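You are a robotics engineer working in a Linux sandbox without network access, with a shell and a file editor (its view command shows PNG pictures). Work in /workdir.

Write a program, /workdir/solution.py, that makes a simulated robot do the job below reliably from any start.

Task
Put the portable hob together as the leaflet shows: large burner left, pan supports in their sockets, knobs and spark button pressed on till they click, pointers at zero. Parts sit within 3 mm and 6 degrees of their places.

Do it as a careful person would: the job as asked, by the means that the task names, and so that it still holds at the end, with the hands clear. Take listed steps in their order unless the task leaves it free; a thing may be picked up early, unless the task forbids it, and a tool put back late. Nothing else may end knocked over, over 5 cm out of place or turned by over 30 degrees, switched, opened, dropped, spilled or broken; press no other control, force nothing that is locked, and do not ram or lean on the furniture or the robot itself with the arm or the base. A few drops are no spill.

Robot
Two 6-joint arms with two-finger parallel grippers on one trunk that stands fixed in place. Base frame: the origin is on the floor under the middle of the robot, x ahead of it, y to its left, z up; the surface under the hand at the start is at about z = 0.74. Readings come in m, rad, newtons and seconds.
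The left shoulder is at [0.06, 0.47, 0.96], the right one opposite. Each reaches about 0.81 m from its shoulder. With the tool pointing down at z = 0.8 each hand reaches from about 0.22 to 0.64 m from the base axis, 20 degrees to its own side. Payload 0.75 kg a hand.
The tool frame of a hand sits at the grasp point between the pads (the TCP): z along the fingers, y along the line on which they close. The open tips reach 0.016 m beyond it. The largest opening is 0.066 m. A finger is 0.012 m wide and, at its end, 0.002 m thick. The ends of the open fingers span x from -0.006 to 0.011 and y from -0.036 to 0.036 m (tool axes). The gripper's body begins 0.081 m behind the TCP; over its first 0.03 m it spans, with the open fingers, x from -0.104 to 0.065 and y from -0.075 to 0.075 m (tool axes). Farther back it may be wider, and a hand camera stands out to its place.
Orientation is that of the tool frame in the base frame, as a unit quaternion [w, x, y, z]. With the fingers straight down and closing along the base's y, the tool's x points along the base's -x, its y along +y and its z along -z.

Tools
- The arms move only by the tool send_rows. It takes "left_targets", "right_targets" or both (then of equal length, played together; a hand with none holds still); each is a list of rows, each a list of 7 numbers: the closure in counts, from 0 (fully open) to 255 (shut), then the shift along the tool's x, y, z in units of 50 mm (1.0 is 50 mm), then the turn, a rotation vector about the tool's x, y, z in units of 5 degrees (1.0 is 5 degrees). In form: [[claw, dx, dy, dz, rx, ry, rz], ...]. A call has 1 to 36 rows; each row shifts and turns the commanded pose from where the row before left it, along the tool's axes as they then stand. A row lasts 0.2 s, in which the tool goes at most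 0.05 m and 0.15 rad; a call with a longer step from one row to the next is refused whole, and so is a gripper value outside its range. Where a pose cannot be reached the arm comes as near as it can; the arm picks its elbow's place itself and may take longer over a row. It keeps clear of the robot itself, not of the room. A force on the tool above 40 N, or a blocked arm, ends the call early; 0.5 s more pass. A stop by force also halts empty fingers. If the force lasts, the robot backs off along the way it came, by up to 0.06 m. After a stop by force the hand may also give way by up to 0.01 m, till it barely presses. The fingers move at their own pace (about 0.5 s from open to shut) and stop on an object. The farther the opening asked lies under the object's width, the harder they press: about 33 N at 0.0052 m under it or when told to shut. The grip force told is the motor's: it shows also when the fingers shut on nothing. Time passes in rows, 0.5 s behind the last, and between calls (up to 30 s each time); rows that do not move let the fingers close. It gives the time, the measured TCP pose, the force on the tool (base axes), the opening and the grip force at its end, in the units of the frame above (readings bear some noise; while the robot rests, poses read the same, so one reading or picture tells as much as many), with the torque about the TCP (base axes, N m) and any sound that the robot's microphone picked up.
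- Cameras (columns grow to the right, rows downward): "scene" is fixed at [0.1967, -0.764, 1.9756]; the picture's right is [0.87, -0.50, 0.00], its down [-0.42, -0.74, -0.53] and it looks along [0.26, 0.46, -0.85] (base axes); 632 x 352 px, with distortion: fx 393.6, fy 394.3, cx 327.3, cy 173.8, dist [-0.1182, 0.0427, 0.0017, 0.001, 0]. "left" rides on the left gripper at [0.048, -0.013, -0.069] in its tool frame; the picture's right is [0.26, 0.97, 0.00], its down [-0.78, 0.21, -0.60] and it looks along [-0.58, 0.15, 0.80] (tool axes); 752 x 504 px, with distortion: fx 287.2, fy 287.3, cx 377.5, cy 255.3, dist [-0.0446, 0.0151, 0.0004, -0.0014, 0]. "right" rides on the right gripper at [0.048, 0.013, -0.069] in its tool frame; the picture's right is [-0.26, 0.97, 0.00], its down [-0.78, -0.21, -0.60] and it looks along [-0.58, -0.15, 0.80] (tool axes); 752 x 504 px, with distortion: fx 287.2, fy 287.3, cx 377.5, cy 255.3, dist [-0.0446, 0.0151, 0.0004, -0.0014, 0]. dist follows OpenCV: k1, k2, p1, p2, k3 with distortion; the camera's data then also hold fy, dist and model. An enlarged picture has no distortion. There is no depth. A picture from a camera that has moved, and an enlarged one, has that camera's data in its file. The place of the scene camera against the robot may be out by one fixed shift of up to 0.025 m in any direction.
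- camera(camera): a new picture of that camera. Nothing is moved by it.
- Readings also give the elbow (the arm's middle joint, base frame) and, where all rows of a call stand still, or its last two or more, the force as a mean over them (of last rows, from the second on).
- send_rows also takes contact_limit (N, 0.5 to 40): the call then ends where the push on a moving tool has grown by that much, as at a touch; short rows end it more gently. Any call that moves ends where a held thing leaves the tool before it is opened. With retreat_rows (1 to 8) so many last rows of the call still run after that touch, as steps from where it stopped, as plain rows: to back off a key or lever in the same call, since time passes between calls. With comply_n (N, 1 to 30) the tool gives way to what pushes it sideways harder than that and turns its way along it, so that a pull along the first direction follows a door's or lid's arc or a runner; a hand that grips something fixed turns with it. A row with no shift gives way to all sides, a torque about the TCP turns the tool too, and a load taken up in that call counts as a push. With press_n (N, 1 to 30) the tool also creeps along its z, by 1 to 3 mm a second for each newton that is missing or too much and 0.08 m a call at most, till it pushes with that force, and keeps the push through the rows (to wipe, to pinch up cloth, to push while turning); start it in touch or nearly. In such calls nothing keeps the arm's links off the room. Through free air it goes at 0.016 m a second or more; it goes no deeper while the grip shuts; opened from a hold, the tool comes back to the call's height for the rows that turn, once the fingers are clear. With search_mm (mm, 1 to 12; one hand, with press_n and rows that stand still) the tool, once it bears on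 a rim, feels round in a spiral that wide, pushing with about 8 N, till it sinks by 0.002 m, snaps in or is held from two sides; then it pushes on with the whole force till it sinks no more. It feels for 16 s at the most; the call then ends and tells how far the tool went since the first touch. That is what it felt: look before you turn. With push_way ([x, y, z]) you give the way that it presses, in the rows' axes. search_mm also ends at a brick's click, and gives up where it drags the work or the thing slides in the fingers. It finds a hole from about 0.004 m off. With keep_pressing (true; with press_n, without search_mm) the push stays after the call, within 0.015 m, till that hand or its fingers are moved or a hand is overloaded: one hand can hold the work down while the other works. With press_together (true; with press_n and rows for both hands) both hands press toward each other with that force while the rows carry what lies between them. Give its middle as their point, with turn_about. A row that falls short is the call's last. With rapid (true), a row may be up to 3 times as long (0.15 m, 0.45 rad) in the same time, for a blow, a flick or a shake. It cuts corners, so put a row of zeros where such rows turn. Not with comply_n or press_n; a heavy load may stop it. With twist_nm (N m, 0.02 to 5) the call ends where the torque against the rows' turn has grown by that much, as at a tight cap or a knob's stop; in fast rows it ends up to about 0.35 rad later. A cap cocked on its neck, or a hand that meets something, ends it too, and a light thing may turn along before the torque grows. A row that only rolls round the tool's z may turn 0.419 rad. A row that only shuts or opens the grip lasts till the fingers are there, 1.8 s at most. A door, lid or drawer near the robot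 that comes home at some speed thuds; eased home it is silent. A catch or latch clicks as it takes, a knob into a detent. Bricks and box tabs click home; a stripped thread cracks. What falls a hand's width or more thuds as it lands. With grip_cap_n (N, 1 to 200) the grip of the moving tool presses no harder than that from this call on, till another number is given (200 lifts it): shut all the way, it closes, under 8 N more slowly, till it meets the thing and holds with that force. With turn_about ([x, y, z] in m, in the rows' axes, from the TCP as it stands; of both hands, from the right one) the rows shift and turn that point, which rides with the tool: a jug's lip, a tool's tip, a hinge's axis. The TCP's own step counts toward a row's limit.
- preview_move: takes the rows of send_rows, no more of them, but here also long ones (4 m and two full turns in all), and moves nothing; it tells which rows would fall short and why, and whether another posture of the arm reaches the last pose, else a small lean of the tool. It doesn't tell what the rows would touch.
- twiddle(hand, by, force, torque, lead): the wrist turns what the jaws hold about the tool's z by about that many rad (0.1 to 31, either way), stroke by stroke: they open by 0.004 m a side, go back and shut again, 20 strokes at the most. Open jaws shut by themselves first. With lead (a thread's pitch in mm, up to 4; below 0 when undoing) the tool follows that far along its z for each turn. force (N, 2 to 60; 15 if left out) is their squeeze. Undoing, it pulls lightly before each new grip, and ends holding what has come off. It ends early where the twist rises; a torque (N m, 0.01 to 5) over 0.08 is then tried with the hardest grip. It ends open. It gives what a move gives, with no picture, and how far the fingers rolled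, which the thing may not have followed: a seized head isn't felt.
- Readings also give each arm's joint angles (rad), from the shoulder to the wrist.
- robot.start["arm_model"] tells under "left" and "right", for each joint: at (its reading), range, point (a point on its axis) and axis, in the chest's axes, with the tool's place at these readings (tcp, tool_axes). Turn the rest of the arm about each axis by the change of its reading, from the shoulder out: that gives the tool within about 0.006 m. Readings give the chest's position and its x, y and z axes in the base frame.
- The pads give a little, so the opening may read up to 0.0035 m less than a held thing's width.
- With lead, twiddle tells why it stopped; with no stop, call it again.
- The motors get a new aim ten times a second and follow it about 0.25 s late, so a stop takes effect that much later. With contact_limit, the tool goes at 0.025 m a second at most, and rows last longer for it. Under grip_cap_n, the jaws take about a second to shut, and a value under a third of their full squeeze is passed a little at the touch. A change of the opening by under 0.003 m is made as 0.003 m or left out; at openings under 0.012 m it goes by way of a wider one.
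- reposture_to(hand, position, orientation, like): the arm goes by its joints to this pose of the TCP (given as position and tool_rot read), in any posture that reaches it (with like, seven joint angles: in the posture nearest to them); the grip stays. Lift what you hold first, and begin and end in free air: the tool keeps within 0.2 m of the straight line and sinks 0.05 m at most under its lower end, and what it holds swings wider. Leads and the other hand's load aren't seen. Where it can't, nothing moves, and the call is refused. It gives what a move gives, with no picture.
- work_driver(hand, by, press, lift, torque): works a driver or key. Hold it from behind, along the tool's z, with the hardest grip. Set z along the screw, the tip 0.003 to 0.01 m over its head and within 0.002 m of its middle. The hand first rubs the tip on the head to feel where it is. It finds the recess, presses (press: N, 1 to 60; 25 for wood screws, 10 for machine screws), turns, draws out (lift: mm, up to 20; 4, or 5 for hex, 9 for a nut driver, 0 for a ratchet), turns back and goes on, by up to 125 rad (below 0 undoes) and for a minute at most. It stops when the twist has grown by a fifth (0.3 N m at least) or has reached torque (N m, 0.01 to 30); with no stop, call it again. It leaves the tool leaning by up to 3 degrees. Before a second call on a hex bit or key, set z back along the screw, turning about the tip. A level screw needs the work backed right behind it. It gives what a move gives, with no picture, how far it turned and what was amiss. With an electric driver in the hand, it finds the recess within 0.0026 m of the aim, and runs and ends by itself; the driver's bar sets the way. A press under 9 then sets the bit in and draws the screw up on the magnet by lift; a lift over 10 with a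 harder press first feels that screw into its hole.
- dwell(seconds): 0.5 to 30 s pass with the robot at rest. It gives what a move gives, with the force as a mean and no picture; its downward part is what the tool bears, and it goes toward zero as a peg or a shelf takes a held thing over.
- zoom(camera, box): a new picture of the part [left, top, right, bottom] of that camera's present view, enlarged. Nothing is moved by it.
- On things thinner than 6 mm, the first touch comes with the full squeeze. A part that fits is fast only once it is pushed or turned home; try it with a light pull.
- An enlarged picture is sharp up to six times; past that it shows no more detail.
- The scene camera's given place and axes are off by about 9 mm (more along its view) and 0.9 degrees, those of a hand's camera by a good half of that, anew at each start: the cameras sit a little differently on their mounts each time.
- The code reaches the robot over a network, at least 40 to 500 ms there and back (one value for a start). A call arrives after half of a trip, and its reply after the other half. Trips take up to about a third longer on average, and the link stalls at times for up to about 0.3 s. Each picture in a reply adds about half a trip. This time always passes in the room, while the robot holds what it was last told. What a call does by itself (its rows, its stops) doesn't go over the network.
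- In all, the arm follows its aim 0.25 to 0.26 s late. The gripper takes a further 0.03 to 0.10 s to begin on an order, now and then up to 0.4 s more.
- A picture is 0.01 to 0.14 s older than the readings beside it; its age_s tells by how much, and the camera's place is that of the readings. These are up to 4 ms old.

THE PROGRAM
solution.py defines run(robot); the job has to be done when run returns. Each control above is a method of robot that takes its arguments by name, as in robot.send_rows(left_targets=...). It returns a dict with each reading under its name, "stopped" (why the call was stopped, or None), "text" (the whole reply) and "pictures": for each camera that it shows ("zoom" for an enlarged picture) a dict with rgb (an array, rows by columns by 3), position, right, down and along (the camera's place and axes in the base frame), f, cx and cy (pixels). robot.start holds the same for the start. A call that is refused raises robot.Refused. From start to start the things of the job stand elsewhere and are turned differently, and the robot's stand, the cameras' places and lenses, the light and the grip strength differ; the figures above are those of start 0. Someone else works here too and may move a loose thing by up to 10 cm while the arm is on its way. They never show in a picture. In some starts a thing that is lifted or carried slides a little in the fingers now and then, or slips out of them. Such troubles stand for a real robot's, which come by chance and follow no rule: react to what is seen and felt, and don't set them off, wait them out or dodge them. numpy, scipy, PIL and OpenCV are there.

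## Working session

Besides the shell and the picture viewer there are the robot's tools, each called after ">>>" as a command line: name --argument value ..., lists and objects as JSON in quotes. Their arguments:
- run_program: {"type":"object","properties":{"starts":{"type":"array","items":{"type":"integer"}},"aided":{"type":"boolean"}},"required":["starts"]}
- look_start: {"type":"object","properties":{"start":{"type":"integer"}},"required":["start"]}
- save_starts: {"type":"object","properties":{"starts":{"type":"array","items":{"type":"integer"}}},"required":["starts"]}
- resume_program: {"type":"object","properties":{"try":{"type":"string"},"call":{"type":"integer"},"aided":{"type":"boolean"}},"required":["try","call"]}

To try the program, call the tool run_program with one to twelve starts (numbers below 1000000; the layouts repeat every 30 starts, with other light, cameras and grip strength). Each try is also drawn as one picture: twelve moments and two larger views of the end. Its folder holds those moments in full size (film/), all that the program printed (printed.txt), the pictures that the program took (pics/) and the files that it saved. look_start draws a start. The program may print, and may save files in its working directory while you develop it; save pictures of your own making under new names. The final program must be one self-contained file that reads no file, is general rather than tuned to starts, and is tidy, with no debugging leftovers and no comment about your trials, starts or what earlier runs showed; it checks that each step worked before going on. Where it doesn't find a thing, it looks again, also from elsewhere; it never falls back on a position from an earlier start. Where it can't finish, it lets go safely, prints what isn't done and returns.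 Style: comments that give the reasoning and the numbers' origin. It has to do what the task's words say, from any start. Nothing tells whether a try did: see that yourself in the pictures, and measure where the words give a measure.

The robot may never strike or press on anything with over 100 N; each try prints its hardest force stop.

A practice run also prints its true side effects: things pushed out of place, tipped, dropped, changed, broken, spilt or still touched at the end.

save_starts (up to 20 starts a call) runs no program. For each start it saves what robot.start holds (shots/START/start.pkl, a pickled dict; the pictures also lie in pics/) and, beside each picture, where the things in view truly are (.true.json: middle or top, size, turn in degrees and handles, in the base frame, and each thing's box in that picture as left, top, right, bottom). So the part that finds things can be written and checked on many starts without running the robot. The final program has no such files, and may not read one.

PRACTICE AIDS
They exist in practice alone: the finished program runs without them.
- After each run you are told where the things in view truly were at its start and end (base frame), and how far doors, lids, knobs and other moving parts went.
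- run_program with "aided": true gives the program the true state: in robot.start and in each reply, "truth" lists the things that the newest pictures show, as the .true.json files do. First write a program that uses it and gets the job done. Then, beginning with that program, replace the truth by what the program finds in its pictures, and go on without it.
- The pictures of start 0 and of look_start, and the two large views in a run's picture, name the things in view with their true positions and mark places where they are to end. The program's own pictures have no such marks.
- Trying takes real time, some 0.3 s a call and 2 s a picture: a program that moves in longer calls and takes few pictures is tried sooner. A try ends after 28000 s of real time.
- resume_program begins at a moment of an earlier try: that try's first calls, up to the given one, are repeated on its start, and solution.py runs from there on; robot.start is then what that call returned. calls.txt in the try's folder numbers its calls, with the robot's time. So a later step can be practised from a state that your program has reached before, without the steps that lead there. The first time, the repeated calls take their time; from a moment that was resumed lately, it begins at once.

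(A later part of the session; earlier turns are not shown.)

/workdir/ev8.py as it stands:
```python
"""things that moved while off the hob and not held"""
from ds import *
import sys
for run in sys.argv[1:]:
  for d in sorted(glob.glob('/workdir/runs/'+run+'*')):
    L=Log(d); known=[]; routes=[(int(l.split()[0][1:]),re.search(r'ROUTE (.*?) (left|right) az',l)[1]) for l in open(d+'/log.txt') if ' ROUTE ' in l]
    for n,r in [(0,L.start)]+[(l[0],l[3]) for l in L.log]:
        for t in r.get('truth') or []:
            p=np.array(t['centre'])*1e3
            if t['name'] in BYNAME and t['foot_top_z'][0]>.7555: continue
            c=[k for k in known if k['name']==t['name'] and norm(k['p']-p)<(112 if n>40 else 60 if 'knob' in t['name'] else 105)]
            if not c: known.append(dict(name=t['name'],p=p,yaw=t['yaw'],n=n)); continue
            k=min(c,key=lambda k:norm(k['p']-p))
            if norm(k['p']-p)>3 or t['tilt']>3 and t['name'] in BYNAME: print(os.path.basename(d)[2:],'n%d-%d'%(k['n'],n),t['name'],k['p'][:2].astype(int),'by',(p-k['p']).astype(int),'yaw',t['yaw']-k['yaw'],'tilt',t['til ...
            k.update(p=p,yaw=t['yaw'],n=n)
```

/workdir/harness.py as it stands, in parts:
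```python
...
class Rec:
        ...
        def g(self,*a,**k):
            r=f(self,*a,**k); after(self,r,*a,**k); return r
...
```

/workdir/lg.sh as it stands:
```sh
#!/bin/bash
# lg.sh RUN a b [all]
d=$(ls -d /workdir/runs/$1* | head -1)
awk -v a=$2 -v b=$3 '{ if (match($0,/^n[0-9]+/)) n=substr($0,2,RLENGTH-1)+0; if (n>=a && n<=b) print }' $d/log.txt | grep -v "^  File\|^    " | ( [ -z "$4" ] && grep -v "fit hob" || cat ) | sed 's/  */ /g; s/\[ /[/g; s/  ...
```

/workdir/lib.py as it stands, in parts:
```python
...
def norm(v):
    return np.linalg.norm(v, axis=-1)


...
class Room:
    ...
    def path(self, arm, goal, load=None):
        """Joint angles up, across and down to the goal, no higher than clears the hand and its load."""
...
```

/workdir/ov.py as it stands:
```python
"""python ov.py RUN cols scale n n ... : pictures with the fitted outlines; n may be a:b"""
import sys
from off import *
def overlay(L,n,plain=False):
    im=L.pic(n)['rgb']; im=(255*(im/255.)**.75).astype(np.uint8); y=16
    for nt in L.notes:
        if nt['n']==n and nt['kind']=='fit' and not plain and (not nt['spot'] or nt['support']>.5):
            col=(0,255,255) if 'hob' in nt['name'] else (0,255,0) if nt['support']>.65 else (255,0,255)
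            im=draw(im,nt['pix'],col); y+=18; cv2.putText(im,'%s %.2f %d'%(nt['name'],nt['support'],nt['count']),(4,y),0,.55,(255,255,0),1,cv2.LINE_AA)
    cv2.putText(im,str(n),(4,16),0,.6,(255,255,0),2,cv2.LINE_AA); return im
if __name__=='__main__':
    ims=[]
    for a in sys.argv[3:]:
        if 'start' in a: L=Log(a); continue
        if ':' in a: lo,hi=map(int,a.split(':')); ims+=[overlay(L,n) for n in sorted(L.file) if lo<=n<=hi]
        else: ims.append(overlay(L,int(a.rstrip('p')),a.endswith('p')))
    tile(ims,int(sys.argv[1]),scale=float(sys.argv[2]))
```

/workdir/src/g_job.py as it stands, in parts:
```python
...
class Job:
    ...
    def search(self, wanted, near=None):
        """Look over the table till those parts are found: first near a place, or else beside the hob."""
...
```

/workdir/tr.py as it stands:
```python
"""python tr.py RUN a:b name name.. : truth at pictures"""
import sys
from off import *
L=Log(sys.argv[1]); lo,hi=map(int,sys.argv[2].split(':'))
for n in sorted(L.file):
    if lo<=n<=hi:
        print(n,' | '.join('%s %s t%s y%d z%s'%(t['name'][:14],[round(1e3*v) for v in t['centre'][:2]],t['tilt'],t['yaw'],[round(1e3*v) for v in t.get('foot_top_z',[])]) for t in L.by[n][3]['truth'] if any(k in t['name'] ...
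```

```bash
cd /workdir && sed -i "s/            p=np.array(t\['centre'\])\*1e3/            if 'yaw' not in t: continue\n            p=np.array(t['centre'])*1e3/" ev8.py && python ev8.py 015 016 017 018 019 020 | sed 's/  */ /g; s/\[ /[/g'
```

```text
5_start0 n95-96 pan support [613 -481] by [-3 -1 9] yaw 0.0 tilt 1 | during ['left pan support']
5_start0 n108-109 pan support [442 -482] by [-2 0 8] yaw 0.0 tilt 1 | during ['right pan support']
5_start1 n87-88 large flame ring [567 -359] by [-17 4 0] yaw -4.0 tilt 0 | during ['large flame ring']
5_start1 n109-110 hob knob [509 189] by [35 43 0] yaw -1.0 tilt 0 | during ['left knob']
5_start3 n113-114 hob knob [518 179] by [31 52 0] yaw -4.0 tilt 0 | during ['right knob']
6_start1 n97-98 drip liner [628 319] by [4 2 3] yaw 4.0 tilt 4 | during ['left drip liner']
6_start1 n205-207 small flame ring [403 -358] by [-4 3 0] yaw -3.0 tilt 0 | during ['small flame ring']
6_start1 n236-238 large burner cap [479 -357] by [-6 1 -1] yaw 9.0 tilt 0 | during ['large burner cap']
6_start2 n56-58 drip liner [457 292] by [2 10 -1] yaw 1.0 tilt 0 | during ['right drip liner']
6_start2 n125-126 drip liner [619 302] by [-51 -2 0] yaw -1.0 tilt 0 | during ['left drip liner']
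6_start2 n288-290 large burner cap [480 -360] by [5 -2 -1] yaw -3.0 tilt 0 | during ['large burner cap']
6_start3 n97-98 drip liner [632 314] by [3 1 2] yaw 2.0 tilt 2 | during ['left drip liner']
6_start6 n105-106 drip liner [468 304] by [41 -33 0] yaw -1.0 tilt 0 | during ['left drip liner']
6_start6 n106-107 drip liner [509 271] by [10 -8 0] yaw 0.0 tilt 0 | during ['left drip liner']
7_start1 n93-94 drip liner [628 319] by [4 0 2] yaw 4.0 tilt 3 | during ['left drip liner']
7_start10 n49-50 drip liner [449 292] by [3 -3 2] yaw -3.0 tilt 3 | during ['right drip liner']
7_start10 n100-128 drip liner [608 292] by [4 -9 5] yaw -7.0 tilt 8 | during ['left drip liner']
7_start10 n128-129 drip liner [612 283] by [2 0 -7] yaw 0.0 tilt 0 | during ['left drip liner']
7_start10 n138-139 drip liner [613 283] by [4 0 2] yaw 3.0 tilt 2 | during ['left drip liner']
7_start8 n51-52 drip liner [632 284] by [3 0 2] yaw 2.0 tilt 2 | during ['right drip liner']
7_start8 n95-96 drip liner [472 287] by [17 -7 0] yaw 0.0 tilt 0 | during ['left drip liner']
7_start8 n96-97 drip liner [489 280] by [56 -22 0] yaw 0.0 tilt 0 | during ['left drip liner']
7_start8 n97-98 drip liner [545 258] by [14 -5 0] yaw 0.0 tilt 0 | during ['left drip liner']
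7_start8 n129-130 drip liner [560 253] by [-3 0 2] yaw -5.0 tilt 3 | during ['left drip liner']
7_start8 n254-256 large burner cap [456 -363] by [1 3 0] yaw -9.0 tilt 0 | during ['large burner cap']
7_start9 n44-45 drip liner [454 282] by [-26 16 0] yaw 0.0 tilt 0 | during ['right drip liner']
8_start12 n65-78 pan support [442 -482] by [85 13 0] yaw -4.0 tilt 0 | during ['right pan support']
8_start9 n61-62 pan support [442 -482] by [46 22 0] yaw 6.0 tilt 0 | during ['right pan support']
9_start14 n51-52 drip liner [465 276] by [3 -2 2] yaw -4.0 tilt 2 | during ['right drip liner']
9_start16 n92-93 drip liner [624 294] by [5 1 3] yaw 4.0 tilt 4 | during ['left drip liner']
9_start16 n178-179 large flame ring [567 -358] by [3 -1 0] yaw -1.0 tilt 0 | during ['large flame ring']
9_start17 n54-55 drip liner [467 316] by [4 0 1] yaw 3.0 tilt 2 | during ['right drip liner']
9_start17 n96-97 drip liner [627 304] by [3 0 1] yaw 3.0 tilt 2 | during ['left drip liner']
9_start17 n250-252 small burner cap [663 -361] by [7 -5 -1] yaw -10.0 tilt 0 | during ['small burner cap']
0_start18 n168-169 pan support [612 -482] by [6 29 0] yaw 2.0 tilt 0 | during ['large flame ring']
0_start18 n176-177 pan support [618 -452] by [-4 -1 1] yaw 0.0 tilt 3 | during ['large flame ring']
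0_start18 n177-178 large flame ring [568 -359] by [-9 -4 1] yaw 0.0 tilt 1 | during ['large flame ring']
0_start18 n177-178 pan support [614 -453] by [-5 -5 -3] yaw 2.0 tilt 0 | during ['large flame ring']
0_start18 n238-239 pan support [609 -460] by [-2 -3 0] yaw -1.0 tilt 0 | during ['small burner cap']
0_start20 n49-50 drip liner [605 267] by [4 0 2] yaw 3.0 tilt 3 | during ['right drip liner']
0_start21 n47-48 drip liner [464 318] by [3 -1 1] yaw 2.0 tilt 1 | during ['right drip liner']
0_start29 n93-94 drip liner [620 283] by [4 1 2] yaw 3.0 tilt 2 | during ['left drip liner']
0_start29 n231-233 large burner cap [484 -357] by [4 2 -1] yaw 2.0 tilt 0 | during ['large burner cap']
```

```bash
cd /workdir && python - <<'E'
import sys,glob,re,os,numpy as np
R=[]
for run in('016','017','018','019','020'):
  for d in sorted(glob.glob('/workdir/runs/'+run+'*')):
    seq=[]; name=''
    for l in open(d+'/log.txt'):
        if ' ROUTE ' in l: name=re.search(r'ROUTE (.*?) (left|right) az',l)[1]; seq=[]
        elif ' mv ' in l: seq.append((l.split()[0],[[float(x) for x in g.split()] for g in re.findall(r'\[(.*?)\]',l)]))
        elif 'opening (0,)' in l:
            for n,(b,e,dq,F) in seq:
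                if b[2]<-3 and np.linalg.norm(b)<40: R.append((F[2],e[2],b[2],os.path.basename(d),n,name))
R.sort(reverse=True); print(len(R),np.percentile([r[0] for r in R],[0,50,90,99]),np.percentile([r[1] for r in R],[0,1,10,50,90,99,100]))
for r in R[:14]: print(r)
print([r[:2] for r in sorted(R,key=lambda r:-r[1])[:14]])
E
for s in 18 20 23 24 28; do grep -o "('small burner cap[^)]*)" runs/020_start$s/log.txt | tr '\n' ' '; grep -n "stock.*small burner cap" runs/020_start$s/log.txt | cut -d' ' -f1 | tr '\n' ' '; echo; done; grep -h "stock" runs/020_start18/log.txt | cut -c1-330
```

```text
1113 [-3.  2.  3.  4.] [-7.3   -4.488 -2.1   -0.5    1.     2.788  6.9  ]
(16.0, 5.1, -6.1, '020_start18', 'n175', 'large flame ring')
(16.0, 4.5, -5.1, '020_start18', 'n176', 'large flame ring')
(13.0, 6.1, -5.9, '020_start18', 'n174', 'large flame ring')
(11.0, 5.9, -17.3, '020_start18', 'n173', 'large flame ring')
(9.0, 1.5, -15.2, '017_start8', 'n374', 'right knob')
(7.0, 2.1, -16.4, '017_start8', 'n126', 'left drip liner')
(6.0, 0.4, -18.2, '016_start1', 'n371', 'right knob')
(4.0, 2.2, -11.7, '020_start18', 'n239', 'small burner cap')
(4.0, 0.2, -19.8, '017_start8', 'n48', 'right drip liner')
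(4.0, -0.3, -21.8, '019_start10', 'n90', 'left drip liner')
(4.0, -0.4, -18.1, '019_start15', 'n346', 'right knob')
(4.0, -0.5, -14.7, '020_start29', 'n230', 'large burner cap')
(4.0, -0.5, -16.5, '020_start25', 'n317', 'right knob')
(4.0, -0.5, -18.5, '017_start5', 'n371', 'spark button')
[(-1.0, 6.9), (3.0, 6.2), (13.0, 6.1), (11.0, 5.9), (16.0, 5.1), (3.0, 4.9), (16.0, 4.5), (0.0, 3.4), (2.0, 3.1), (3.0, 2.9), (2.0, 2.9), (1.0, 2.8), (2.0, 2.7), (2.0, 2.6)]
('small burner cap', [657.0, -344.0, 737.0], 0) 39:n42 
('small burner cap', [654.0, -338.0, 737.0], 0) ('small burner cap', [647.0, -342.0, 747.0], 0) 39:n41 381:n243 
('small burner cap', [649.0, -339.0, 738.0], 0) 39:n41 
('small burner cap', [663.0, -342.0, 736.0], 0) 41:n44 
('small burner cap', [656.0, -351.0, 736.0], 0) 39:n41 
n37 t106 stock [('right drip liner', [467.0, 332.0, 751.0], 0), ('small burner head', [654.0, 189.0, 749.0], 0), ('large burner head', [569.0, 197.0, 749.0], 0), ('right knob', [494.0, 199.0, 747.0], 19), ('spark button', [450.0, 243.0, 740.0], 0), ('left knob', [399.0, 209.0, 746.0], -47)]
n39 t122 stock [('left drip liner', [625.0, 318.0, 749.0], 0)]
n42 t138 stock [('large flame ring', [568.0, -350.0, 748.0], 0), ('small flame ring', [403.0, -352.0, 747.0], 0), ('small burner cap', [657.0, -344.0, 737.0], 0), ('left pan support', [615.0, -474.0, 750.0], 46), ('right pan support', [444.0, -475.0, 749.0], 46)]
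n44 t152 stock [('large burner cap', [479.0, -351.0, 748.0], 0)]
```

```bash
cd /workdir && ./lg.sh 020_start23 409 447 all | grep -v "mv \|held" | cut -c1-130; python tr.py 020_start23 409:418 "small burner cap" "hob$" | cut -c1-190; python ov.py 3 0.65 020_start23 411:418
```

```text
n409 t838 fit hob_outline sup 0.83 n 104 d [-0.3 -0. -0.] [1.2 -2.8 -0.4]
n409 t838 fit Button9 sup 0.94 n 68 d [0.1 0.1 -0.] [-0.1 0. -0.2]
n409 t838 fit Button9 sup 0.94 n 68 d [0.3 0.1 0.] [-0.3 0.2 -1.4]
n409 t838 SEATED? spark button True [0.1 -0.2 0.]
CHECKPOINT 409
n410 t841 GO_OVER right [434. -2. 798.] True
n411 t841 fit hob_outline sup 0.76 n 76 d [-0.1 0. 0.] [0.6 -2.7 -1.1]
n411 t841 fit Knob18 sup 0.64 n 53 d [-0. -0.1 -0.3] [0. 0.2 -0.]
n411 t841 fit Knob18 sup 0.63 n 52 d [-0.1 -0.4 -0.3] [0. 0.1 0.4]
n411 t841 SEATED? left knob True [0.2 -0. 0.9]
CHECKPOINT 411
n412 t844 GO_OVER right [559. -180. 835.] True
n413 t844 fit hob_outline sup 0.49 n 69 d [0. 0. 0.] [1.6 -1.1 0.6]
n413 t844 fit hob_outline sup 0.49 n 69 d [0. 0. 0.] [1.6 -1.2 0.6]
n413 t844 fit Cap22 sup 0.96 n 71 d [0. 0. -0.] [2.8 -1.6 -0.2]
n413 t844 fit Cap22 sup 0.99 n 73 d [-0.5 0.4 -0.] [2.8 -1.7 -0.5]
n414 t847 GO_OVER right [559. -180. 835.] True
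n415 t847 fit hob_outline sup 0.49 n 74 d [-0.1 0.1 -0.1] [2.2 -1.3 0.2]
n415 t847 fit hob_outline sup 0.49 n 74 d [-0.1 0.1 -0.1] [2.2 -1.3 0.2]
n415 t847 fit Cap22 sup 0.98 n 94 d [0. -0. -0.] [3.2 -2. -0.2]
n415 t847 fit Cap22 sup 0.98 n 94 d [-0. -2.1 0.] [3.6 -2. -0.1]
n416 t850 GO_OVER right [559. -180. 835.] True
n417 t850 fit hob_outline sup 0.50 n 73 d [0. -0. 0.1] [1.4 -0.9 1.3]
n417 t850 fit hob_outline sup 0.50 n 73 d [0. -0. 0.1] [1.4 -0.9 1.3]
n417 t850 fit Cap22 sup 0.95 n 69 d [-0. 0. -0.] [2.8 -1.4 0.1]
n417 t850 fit Cap22 sup 0.93 n 68 d [0. 0.1 -0.] [2.7 -1.4 0.3]
n417 t850 SEATED? small burner cap False [3.1 0.1 0.]
n417 t850 ROUTE small burner cap right az -4 lean 10 top -> az 1 lean 10 top [0. -90. 38.5]
n420 t863 fit Cap22 sup 0.88 n 84 d [-0.1 -0.3 0.] [-0.6 -1.1 -1.3]
n422 t865 fit Cap22 sup 0.92 n 88 d [0.1 -0.1 0.] [0.8 0.1 1.8]
n424 t869 opening (0,) 42.4 29.0
n427 t872 fit hob_outline sup 0.48 n 46 d [0.1 -0.2 -0.] [1.7 -2.4 0.]
n427 t872 fit hob_outline sup 0.43 n 41 d [-0.4 0.3 -0.] [1.4 -2.4 -2.1]
n429 t875 fit hob_outline sup 0.24 n 27 d [-0. -0.2 0.2] [-0. -1.9 -1.9]
n429 t875 fit hob_outline sup 0.43 n 49 d [-0.6 0. -0.1] [1.7 -2.7 -1.8]
n429 t875 fit hob_outline sup 0.50 n 56 d [0.1 -0.2 -0.1] [1.9 -2.8 -0.2]
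n431 t877 fit hob_outline sup 0.40 n 42 d [-0.3 0.1 -0.1] [1.9 -2.4 -1.8]
n431 t877 fit hob_outline sup 0.41 n 43 d [-0.5 0.4 -0.1] [2.2 -2.5 -2.3]
n431 t877 fit hob_outline sup 0.39 n 41 d [-0.3 0.4 -0.2] [2.1 -2.5 -2.3]
n433 t881 fit hob_outline sup 0.49 n 54 d [-0. -0. 0.] [2.2 -2.5 -0.5]
n433 t881 fit hob_outline sup 0.45 n 50 d [-0.9 0.1 -0.1] [2. -2.8 -2.]
n433 t881 fit hob_outline sup 0.47 n 52 d [-0.9 0.1 -0.1] [2. -2.8 -2.]
n435 t884 fit hob_outline sup 0.36 n 40 d [-0.1 0.1 0.] [1.3 -2.4 -1.7]
n435 t884 fit hob_outline sup 0.40 n 44 d [-0.7 0.4 -0.2] [2.4 -3.2 -2.1]
n435 t884 fit hob_outline sup 0.54 n 59 d [0. -0.3 -0.1] [2.2 -3. 0.1]
n437 t887 fit hob_outline sup 0.52 n 57 d [-0.1 -0.2 -0.] [1.3 -2.2 -0.6]
n437 t887 fit hob_outline sup 0.40 n 44 d [-0.1 0.6 -0.1] [1.8 -2.6 -1.9]
n437 t887 fit hob_outline sup 0.53 n 58 d [-0.1 -0.2 -0.] [1.3 -2.3 -0.6]
n438 t890 opening (58,) 58.2 0.1
n440 t892 fit hob_outline sup 0.51 n 62 d [0.1 -0.1 -0.] [1.2 -1.9 -0.4]
n440 t892 fit hob_outline sup 0.33 n 42 d [0.4 -0. -0.7] [1. -3. -1.7]
n440 t892 fit hob_outline sup 0.48 n 59 d [0.2 -0.1 -0.] [1.2 -1.9 -0.4]
n440 t892 fit Cap22 sup 0.97 n 70 d [-0. -0. 0.] [0.7 -0.4 -0.8]
n440 t892 fit Cap22 sup 0.97 n 69 d [0.2 -0.3 -0.] [0.7 -0.3 -1.]
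n440 t892 SEATED? small burner cap True [0.8 -0.8 0.]
CHECKPOINT 440
n441 t896 GO_OVER right [557. -180. 797.] True
n442 t896 fit hob_outline sup 0.27 n 41 d [0.1 -0.2 -0.1] [2. -4.3 2.5]
n442 t896 fit hob_outline sup 0.27 n 42 d [0.3 -0.2 -0.1] [2.1 -4.2 2.1]
n442 t896 fit Support71 sup 0.71 n 174 d [-0.2 0.2 0.2] [-2.8 -0.4 1.3]
n442 t896 fit Support71 sup 0.51 n 125 d [-1.7 2. 2.6] [-2.8 -0.3 1.2]
n443 t899 GO_OVER right [557. -180. 797.] True
n444 t899 fit hob_outline sup 0.29 n 45 d [-0.2 -0.1 -0.1] [1.1 -4.2 -0.1]
n444 t899 fit hob_outline sup 0.28 n 44 d [-0.3 -0.2 -0.1] [1. -2.6 -2.8]
n444 t899 fit Support71 sup 0.76 n 200 d [0. 0.3 0.2] [-2.4 0.7 0.5]
n444 t899 fit Support71 sup 0.64 n 169 d [-4.1 0.5 0.1] [-2.5 0.5 0.3]
n444 t899 SEATED? right pan support True [2.5 0.5 0.]
CHECKPOINT 444
n445 t902 GO_OVER right [437. -182. 798.] True
n446 t902 fit hob_outline sup 0.79 n 63 d [0.1 -0.1 0.] [1.2 -2.9 0.8]
n446 t902 fit Knob18 sup 0.89 n 73 d [-0. -0.1 -0.4] [-0.1 0.1 0.]
n446 t902 fit Knob18 sup 0.89 n 73 d [-0.3 -0.3 -0.8] [-0.1 0.1 0.5]
n446 t902 SEATED? right knob True [0.1 0. -0.3]
CHECKPOINT 446
The hob is put together.
409 small burner c [575, -195] t0 y-74 z[835, 848]
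411 small burner c [575, -195] t0 y-74 z[835, 848]
413 small burner c [575, -195] t0 y-74 z[835, 848]
415 small burner c [575, -195] t0 y-74 z[835, 848]
417 small burner c [575, -195] t0 y-74 z[835, 848]
```

```bash
cd /workdir && wc -l src/*.py && cat src/a_geom.py src/b_view.py
```

```text
   92 src/a_geom.py
  231 src/b_view.py
  114 src/c_hob.py
  292 src/c_parts.py
   41 src/d_hand.py
  262 src/e_arm.py
  148 src/f_room.py
  375 src/g_job.py
 1555 total
import copy
from functools import partial

import cv2
import numpy as np
from scipy import ndimage
from scipy.optimize import least_squares
from scipy.spatial.transform import Rotation

DEG = np.pi / 180
UP = np.array([0.0, 0.0, 1.0])
FULL_OPENING = 66.0


# ---------------------------------------------------------------- geometry
# Lengths are in mm, angles in rad, poses are 4 x 4 matrices (or stacks of them).

def shift(x, y=None, z=None):
    """A translation, given as one vector or as three numbers."""
    v = np.asarray(x, float) if y is None else np.stack(np.broadcast_arrays(x, y, z), -1)
    T = np.tile(np.eye(4), v.shape[:-1] + (1, 1))
    T[..., :3, 3] = v
    return T


def turn(axis, angle):
    """A rotation about the coordinate axis 0, 1 or 2."""
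    i, j = (axis + 1) % 3, (axis + 2) % 3
    T = np.tile(np.eye(4), np.shape(angle) + (1, 1))
    T[..., i, i] = T[..., j, j] = np.cos(angle)
    T[..., j, i] = np.sin(angle)
    T[..., i, j] = -np.sin(angle)
    return T


def pose_of(x):
    """The pose with rotation vector x[:3] and translation x[3:]."""
    T = shift(x[..., 3:])
    T[..., :3, :3] = Rotation.from_rotvec(x[..., :3]).as_matrix()
    return T


def vector_of(T):
    """The inverse of pose_of."""
    return np.concatenate([Rotation.from_matrix(T[..., :3, :3]).as_rotvec(), T[..., :3, 3]], -1)


def inv(T):
    return np.linalg.inv(T)


def apply(T, X):
    return X @ np.swapaxes(T[..., :3, :3], -1, -2) + (T[..., None, :3, 3] if T.ndim > 2 else T[:3, 3])


def norm(v):
    return np.linalg.norm(v, axis=-1)


def unit(v):
    return v / np.maximum(norm(v), 1e-9)[..., None]


def wrap(angle, period=2 * np.pi):
    return (angle + period / 2) % period - period / 2


def yaw_of(T):
    return np.arctan2(T[..., 1, 0], T[..., 0, 0])


def tilt_of(T):
    return np.arccos(np.clip(T[..., 2, 2], -1, 1))


def upright(T):
    """The same place and heading, without tilt."""
    return shift(T[..., :3, 3]) @ turn(2, yaw_of(T))


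def leaning(azimuth, lean, roll=0.0):
    """Fingers down, leaning toward the azimuth. Roll 0 puts the camera on the side the hand comes from."""
    return turn(2, azimuth) @ turn(1, np.pi - lean) @ turn(2, roll)


def grid(*axes):
    return np.stack(np.meshgrid(*axes, indexing='ij'), -1).reshape(-1, len(axes))


def ring_points(radius, z, count):
    a = np.arange(count) * 2 * np.pi / count
    return np.c_[radius * np.cos(a), radius * np.sin(a), np.full(count, z)]


# ---------------------------------------------------------------- outlines and pictures
# An outline is an array with one row per edge point: place (3), tangent (3), contrast (1).
# Contrast +1: as the camera sees it, the picture is darker to the left of the tangent (inside a
# loop that runs anticlockwise); -1: lighter there; 0: either.

def circle(radius, z, contrast=0, count=48, centre=(0, 0)):
    X = ring_points(radius, z, count)
    return np.c_[X + [*centre, 0], np.cross(UP, X) / radius, np.full(count, contrast)]


def line(a, b, contrast=0, count=4, inset=0.2):
    a, b = np.array(a, float), np.array(b, float)
    s = np.linspace(inset, 1 - inset, count)[:, None]
    return np.c_[a + s * (b - a), np.tile(unit(b - a), (count, 1)), np.full(count, contrast)]


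def polygon(corners, z, contrast, count=4):
    ends = [[x, y, z] for x, y in corners]
    return np.vstack([line(a, b, contrast, count) for a, b in zip(ends, ends[1:] + ends[:1])])


def facing(rim, eye, taper=0.0):
    """Which points of a level circle on a cylinder or a cone are on the side that faces the eye."""
    return np.sum((np.cross(rim[:, 3:6], UP) + taper * UP) * (eye - rim[:, :3]), axis=1) > 0


def drum(radius, bottom, top, eye, contrast=0, count=48, centre=(0, 0)):
    """The silhouette of an upright cylinder: the near half of its foot, the far half of its top."""
    rim = circle(radius, top, contrast, count, centre)
    rim[facing(rim, eye), 2] = bottom
    return rim


def moved(T, outline):
    return np.c_[apply(T, outline[:, :3]), outline[:, 3:6] @ T[:3, :3].T, outline[:, 6]]


def prism(radius, bottom, top):
    """A cylinder as a convex solid: rows (n, d) with n . x <= d inside."""
    sides = np.c_[ring_points(1, 0, 16), np.full(16, radius)]
    return np.vstack([sides, [0, 0, 1, top], [0, 0, -1, -bottom]])


def hidden_by(solid, eye, X):
    """Which points the convex solid hides from the eye."""
    rate = (X - eye) @ solid[:, :3].T
    meet = (solid[:, 3] - solid[:, :3] @ eye) / np.where(np.abs(rate) < 1e-9, 1e-9, rate)
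    enter = np.where(rate <= -1e-9, meet, 0).max(-1)
    leave = np.where(rate > -1e-9, meet, 1).min(-1)
    return np.maximum(enter, 0) < np.minimum(leave, 1)


def slope_of(rgb, blur):
    """The gradient of the colour that changes most, scaled to length 1 at clear edges and 0 in the grain."""
    smooth = cv2.GaussianBlur(rgb, (0, 0), blur)
    g = np.stack([cv2.Sobel(smooth, cv2.CV_32F, 1, 0), cv2.Sobel(smooth, cv2.CV_32F, 0, 1)], -1)
    best = np.argmax(np.sum(g * g, axis=-1), axis=-1)
    step = np.take_along_axis(g, best[..., None, None], axis=2)[:, :, 0] * (blur * 2.5 / 8)    # in grey levels
    return np.float32(step / (norm(step) + 15)[..., None])


class View:
    """An undistorted picture, the pose of its camera and the things that block its sight."""

    def __init__(self, picture, camera, blinds=()):
        self.rgb = picture['rgb'].astype(np.float32)
        self.f = picture['f']
        self.centre = np.array([picture['cx'], picture['cy']]) - 0.5   # pixel 0 has its middle at 0.5
        self.camera, self.eye = camera, camera[:3, 3]
        self.blinds = list(blinds)                                     # pairs of a pose and hides(eye, points)
        self.slopes = {}

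    def behind(self, blinds):
        """The same view with more things in the way."""
        view = copy.copy(self)
        view.blinds = self.blinds + blinds
        return view

    def project(self, X):
        c = (X - self.eye) @ self.camera[:3, :3]
        return c[..., :2] / np.maximum(c[..., 2:], 1e-3) * self.f + self.centre

    def rays(self, pixels):
        return np.c_[(pixels - self.centre) / self.f, np.ones(len(pixels))] @ self.camera[:3, :3].T

    def on_level(self, pixels, z):
        rays = self.rays(pixels)
        return self.eye + rays * ((z - self.eye[2]) / np.minimum(rays[:, 2:], -1e-3))

    def scale(self, X):
        """Pixels per mm at a place."""
        return self.f / max((X - self.eye) @ self.camera[:3, 2], 1.0)

    def sees(self, X):
        u = self.project(X)
        seen = np.all((u > 3) & (u < np.array(self.rgb.shape[1::-1]) - 4), axis=-1)
        for T, hides in self.blinds:
            back = inv(T)
            seen &= ~hides(apply(back, self.eye), apply(back, X))
        return seen

    def sample(self, pixels, image=None):
        image = self.rgb if image is None else image
        flat = np.clip(pixels, -9, 9999).reshape(-1, pixels.shape[-2], 2).astype(np.float32)
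        found = cv2.remap(image, flat, None, cv2.INTER_LINEAR, borderMode=cv2.BORDER_REPLICATE)
        return found.reshape(pixels.shape[:-1] + image.shape[2:])

    def colours(self, X):
        """The colours at those of the points that are in sight."""
        X = X[self.sees(X)]
        return self.sample(self.project(X)) if len(X) else np.zeros((0, 3))

    def normals(self, outline):
        """Where an outline lies in the picture, and the direction to the right of each tangent."""
        u = self.project(outline[:, :3])
        t = unit(self.project(outline[:, :3] + 0.01 * outline[:, 3:6]) - u)
        return u, np.c_[-t[:, 1], t[:, 0]]

    def reduced(self, factor):
        """The same view, blurred and shrunk by a factor below 1."""
        if factor >= 1:
            return self
        rgb = cv2.GaussianBlur(self.rgb, (0, 0), 1 / factor)
        rgb = cv2.warpAffine(rgb, np.diag([factor, factor, 0])[:2], tuple(int(n * factor) for n in rgb.shape[1::-1]))
        cx, cy = self.centre * factor + 0.5
        return View({'rgb': rgb, 'f': self.f * factor, 'cx': cx, 'cy': cy}, self.camera, self.blinds)

    def slope(self, blur):
        blur = max(round(blur * 2) / 2, 1.0)
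        if blur not in self.slopes:
            self.slopes[blur] = slope_of(self.rgb, blur)
        return self.slopes[blur]

    def match(self, outline, motions, blur):
        """How well the outline lies on edges of the picture (0 to 1) after each of the motions."""
        _, normal = self.normals(outline)
        g = self.sample(self.project(apply(motions, outline[:, :3])), self.slope(blur))
        along = np.sum(g * normal, axis=-1)
        across = np.abs(g[..., 0] * normal[:, 1] - g[..., 1] * normal[:, 0])
        return np.mean(np.where(outline[:, 6] == 0, np.abs(along), along * outline[:, 6]) - across, axis=1)

    def edges(self, outline, reach):
        """The strongest edge within reach (pixels) across each point: pixel, normal, and whether it is clear."""
        u, normal = self.normals(outline)
        steps = np.arange(-np.ceil(reach) - 3, np.ceil(reach) + 3.1, 0.5)
        along = np.c_[normal[:, 1], -normal[:, 0]]
        path = u[:, None] + normal[:, None] * steps[:, None]
        profile = sum(self.sample(path + k * along[:, None]) for k in (-1, 0, 1)) / 3
        g = ndimage.gaussian_filter1d(profile, 1.8, axis=1, order=1, mode='nearest') * 2
        contrast = outline[:, 6:]
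        g = np.where(contrast == 0, np.sqrt(np.mean(g * g, axis=2)), g.mean(axis=2) * contrast)
        peak = (g[:, 6:-6] >= g[:, 5:-7]) & (g[:, 6:-6] >= g[:, 7:-5])
        k = 6 + np.argmax(g[:, 6:-6] * peak / (1 + (steps[6:-6] / reach) ** 2), axis=1)
        before, top, after = (g[np.arange(len(u)), k + d] for d in (-1, 0, 1))
        offset = steps[k] + 0.25 * (before - after) / np.minimum(before - 2 * top + after, -1e-6)
        clear = (top > 1.5) & (top >= before) & (top >= after)
        return u + normal * offset[:, None], normal, clear


class Fit:
    """The pose of a model that lays its outline on the edges of a picture.

    model(eye) gives the outline in the model's frame. The start pose is trusted as far as sigma says
    (three turns and three shifts in the axes of the frame `about`, by default the model's own), and
    up to twice as far is searched. `support` is the share of the outline in sight that lies on edges.
    """

    EDGE_NOISE = 0.6   # pixels; neighbouring points share their errors, so more than their scatter

    def __init__(self, view, model, start, sigma, about=None, search=True):
        self.view, self.model = view, model
        self.frame = first = start if about is None else about
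        self.in_frame = inv(first) @ start
        self.support, self.count, self.information = 0.0, 0, np.zeros((6, 6))
        if search:
            self._search(2 * np.array(sigma, float))
        for reach in (5, 3, 2, 2):
            self._refine(first, np.array(sigma, float), reach)

    @property
    def pose(self):
        return self.frame @ self.in_frame

    def outline(self):
        outline = moved(self.pose, self.model(apply(inv(self.pose), self.view.eye)))
        return outline[self.view.sees(outline[:, :3])]

    def _rates(self, own, normal):
        """How far points of the frame move across their edges, in pixels, with each turn and shift."""
        to_camera = inv(self.view.camera) @ self.frame
        c = apply(to_camera, own)
        push = np.c_[normal, -np.sum(normal * c[:, :2], axis=1) / c[:, 2]] * (self.view.f / c[:, 2:]) @ to_camera[:3, :3]
        return np.c_[np.cross(own, push), push]

    def _search(self, span):
        """Coarse to fine: each round tries a grid of up to 2500 poses, evenly spaced in the picture."""
        for _ in range(6):
            outline = self.outline()
            outline = outline[::1 + len(outline) // 160]
            if len(outline) < 12:
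                return
            rates = self._rates(apply(inv(self.frame), outline[:, :3]), self.view.normals(outline)[1])
            pixels = span * np.sqrt(np.mean(rates ** 2, axis=0))
            step = 1.5
            while np.prod(2 * np.round(pixels / step) + 1) > 2500:
                step *= 1.1
            counts = np.round(pixels / step).astype(int)
            frames = self.frame @ pose_of(grid(*[np.arange(-n, n + 1) * s / max(n, 1) for s, n in zip(span, counts)]))
            self.frame = frames[np.argmax(self.view.match(outline, frames @ inv(self.frame), 0.7 * step))]
            if step < 2:
                return
            span = span * np.minimum(1, 1.2 * step / np.maximum(pixels, 1e-9))

    def _refine(self, first, sigma, reach):
        view, outline = self.view, self.outline()
        if len(outline) < 12:
            self.support, self.count = 0.0, 0
            return
        pixel, normal, clear = view.edges(outline, reach)
        own = apply(inv(self.frame), outline[:, :3])
        for _ in range(3):
            miss = np.sum((view.project(apply(self.frame, own)) - pixel) * normal, axis=1)
            J = self._rates(own, normal)
            weight = clear / (1 + (miss / (0.4 * reach)) ** 2) ** 2 / self.EDGE_NOISE ** 2
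            self.information = J.T @ (J * weight[:, None])
            gradient = J.T @ (weight * miss) + vector_of(inv(first) @ self.frame) / sigma ** 2
            self.frame = self.frame @ pose_of(-np.linalg.solve(self.information + np.diag(sigma ** -2), gradient))
        self.count = int(np.sum(clear & (np.abs(miss) < 1.0)))
        self.support = self.count / len(outline)
```

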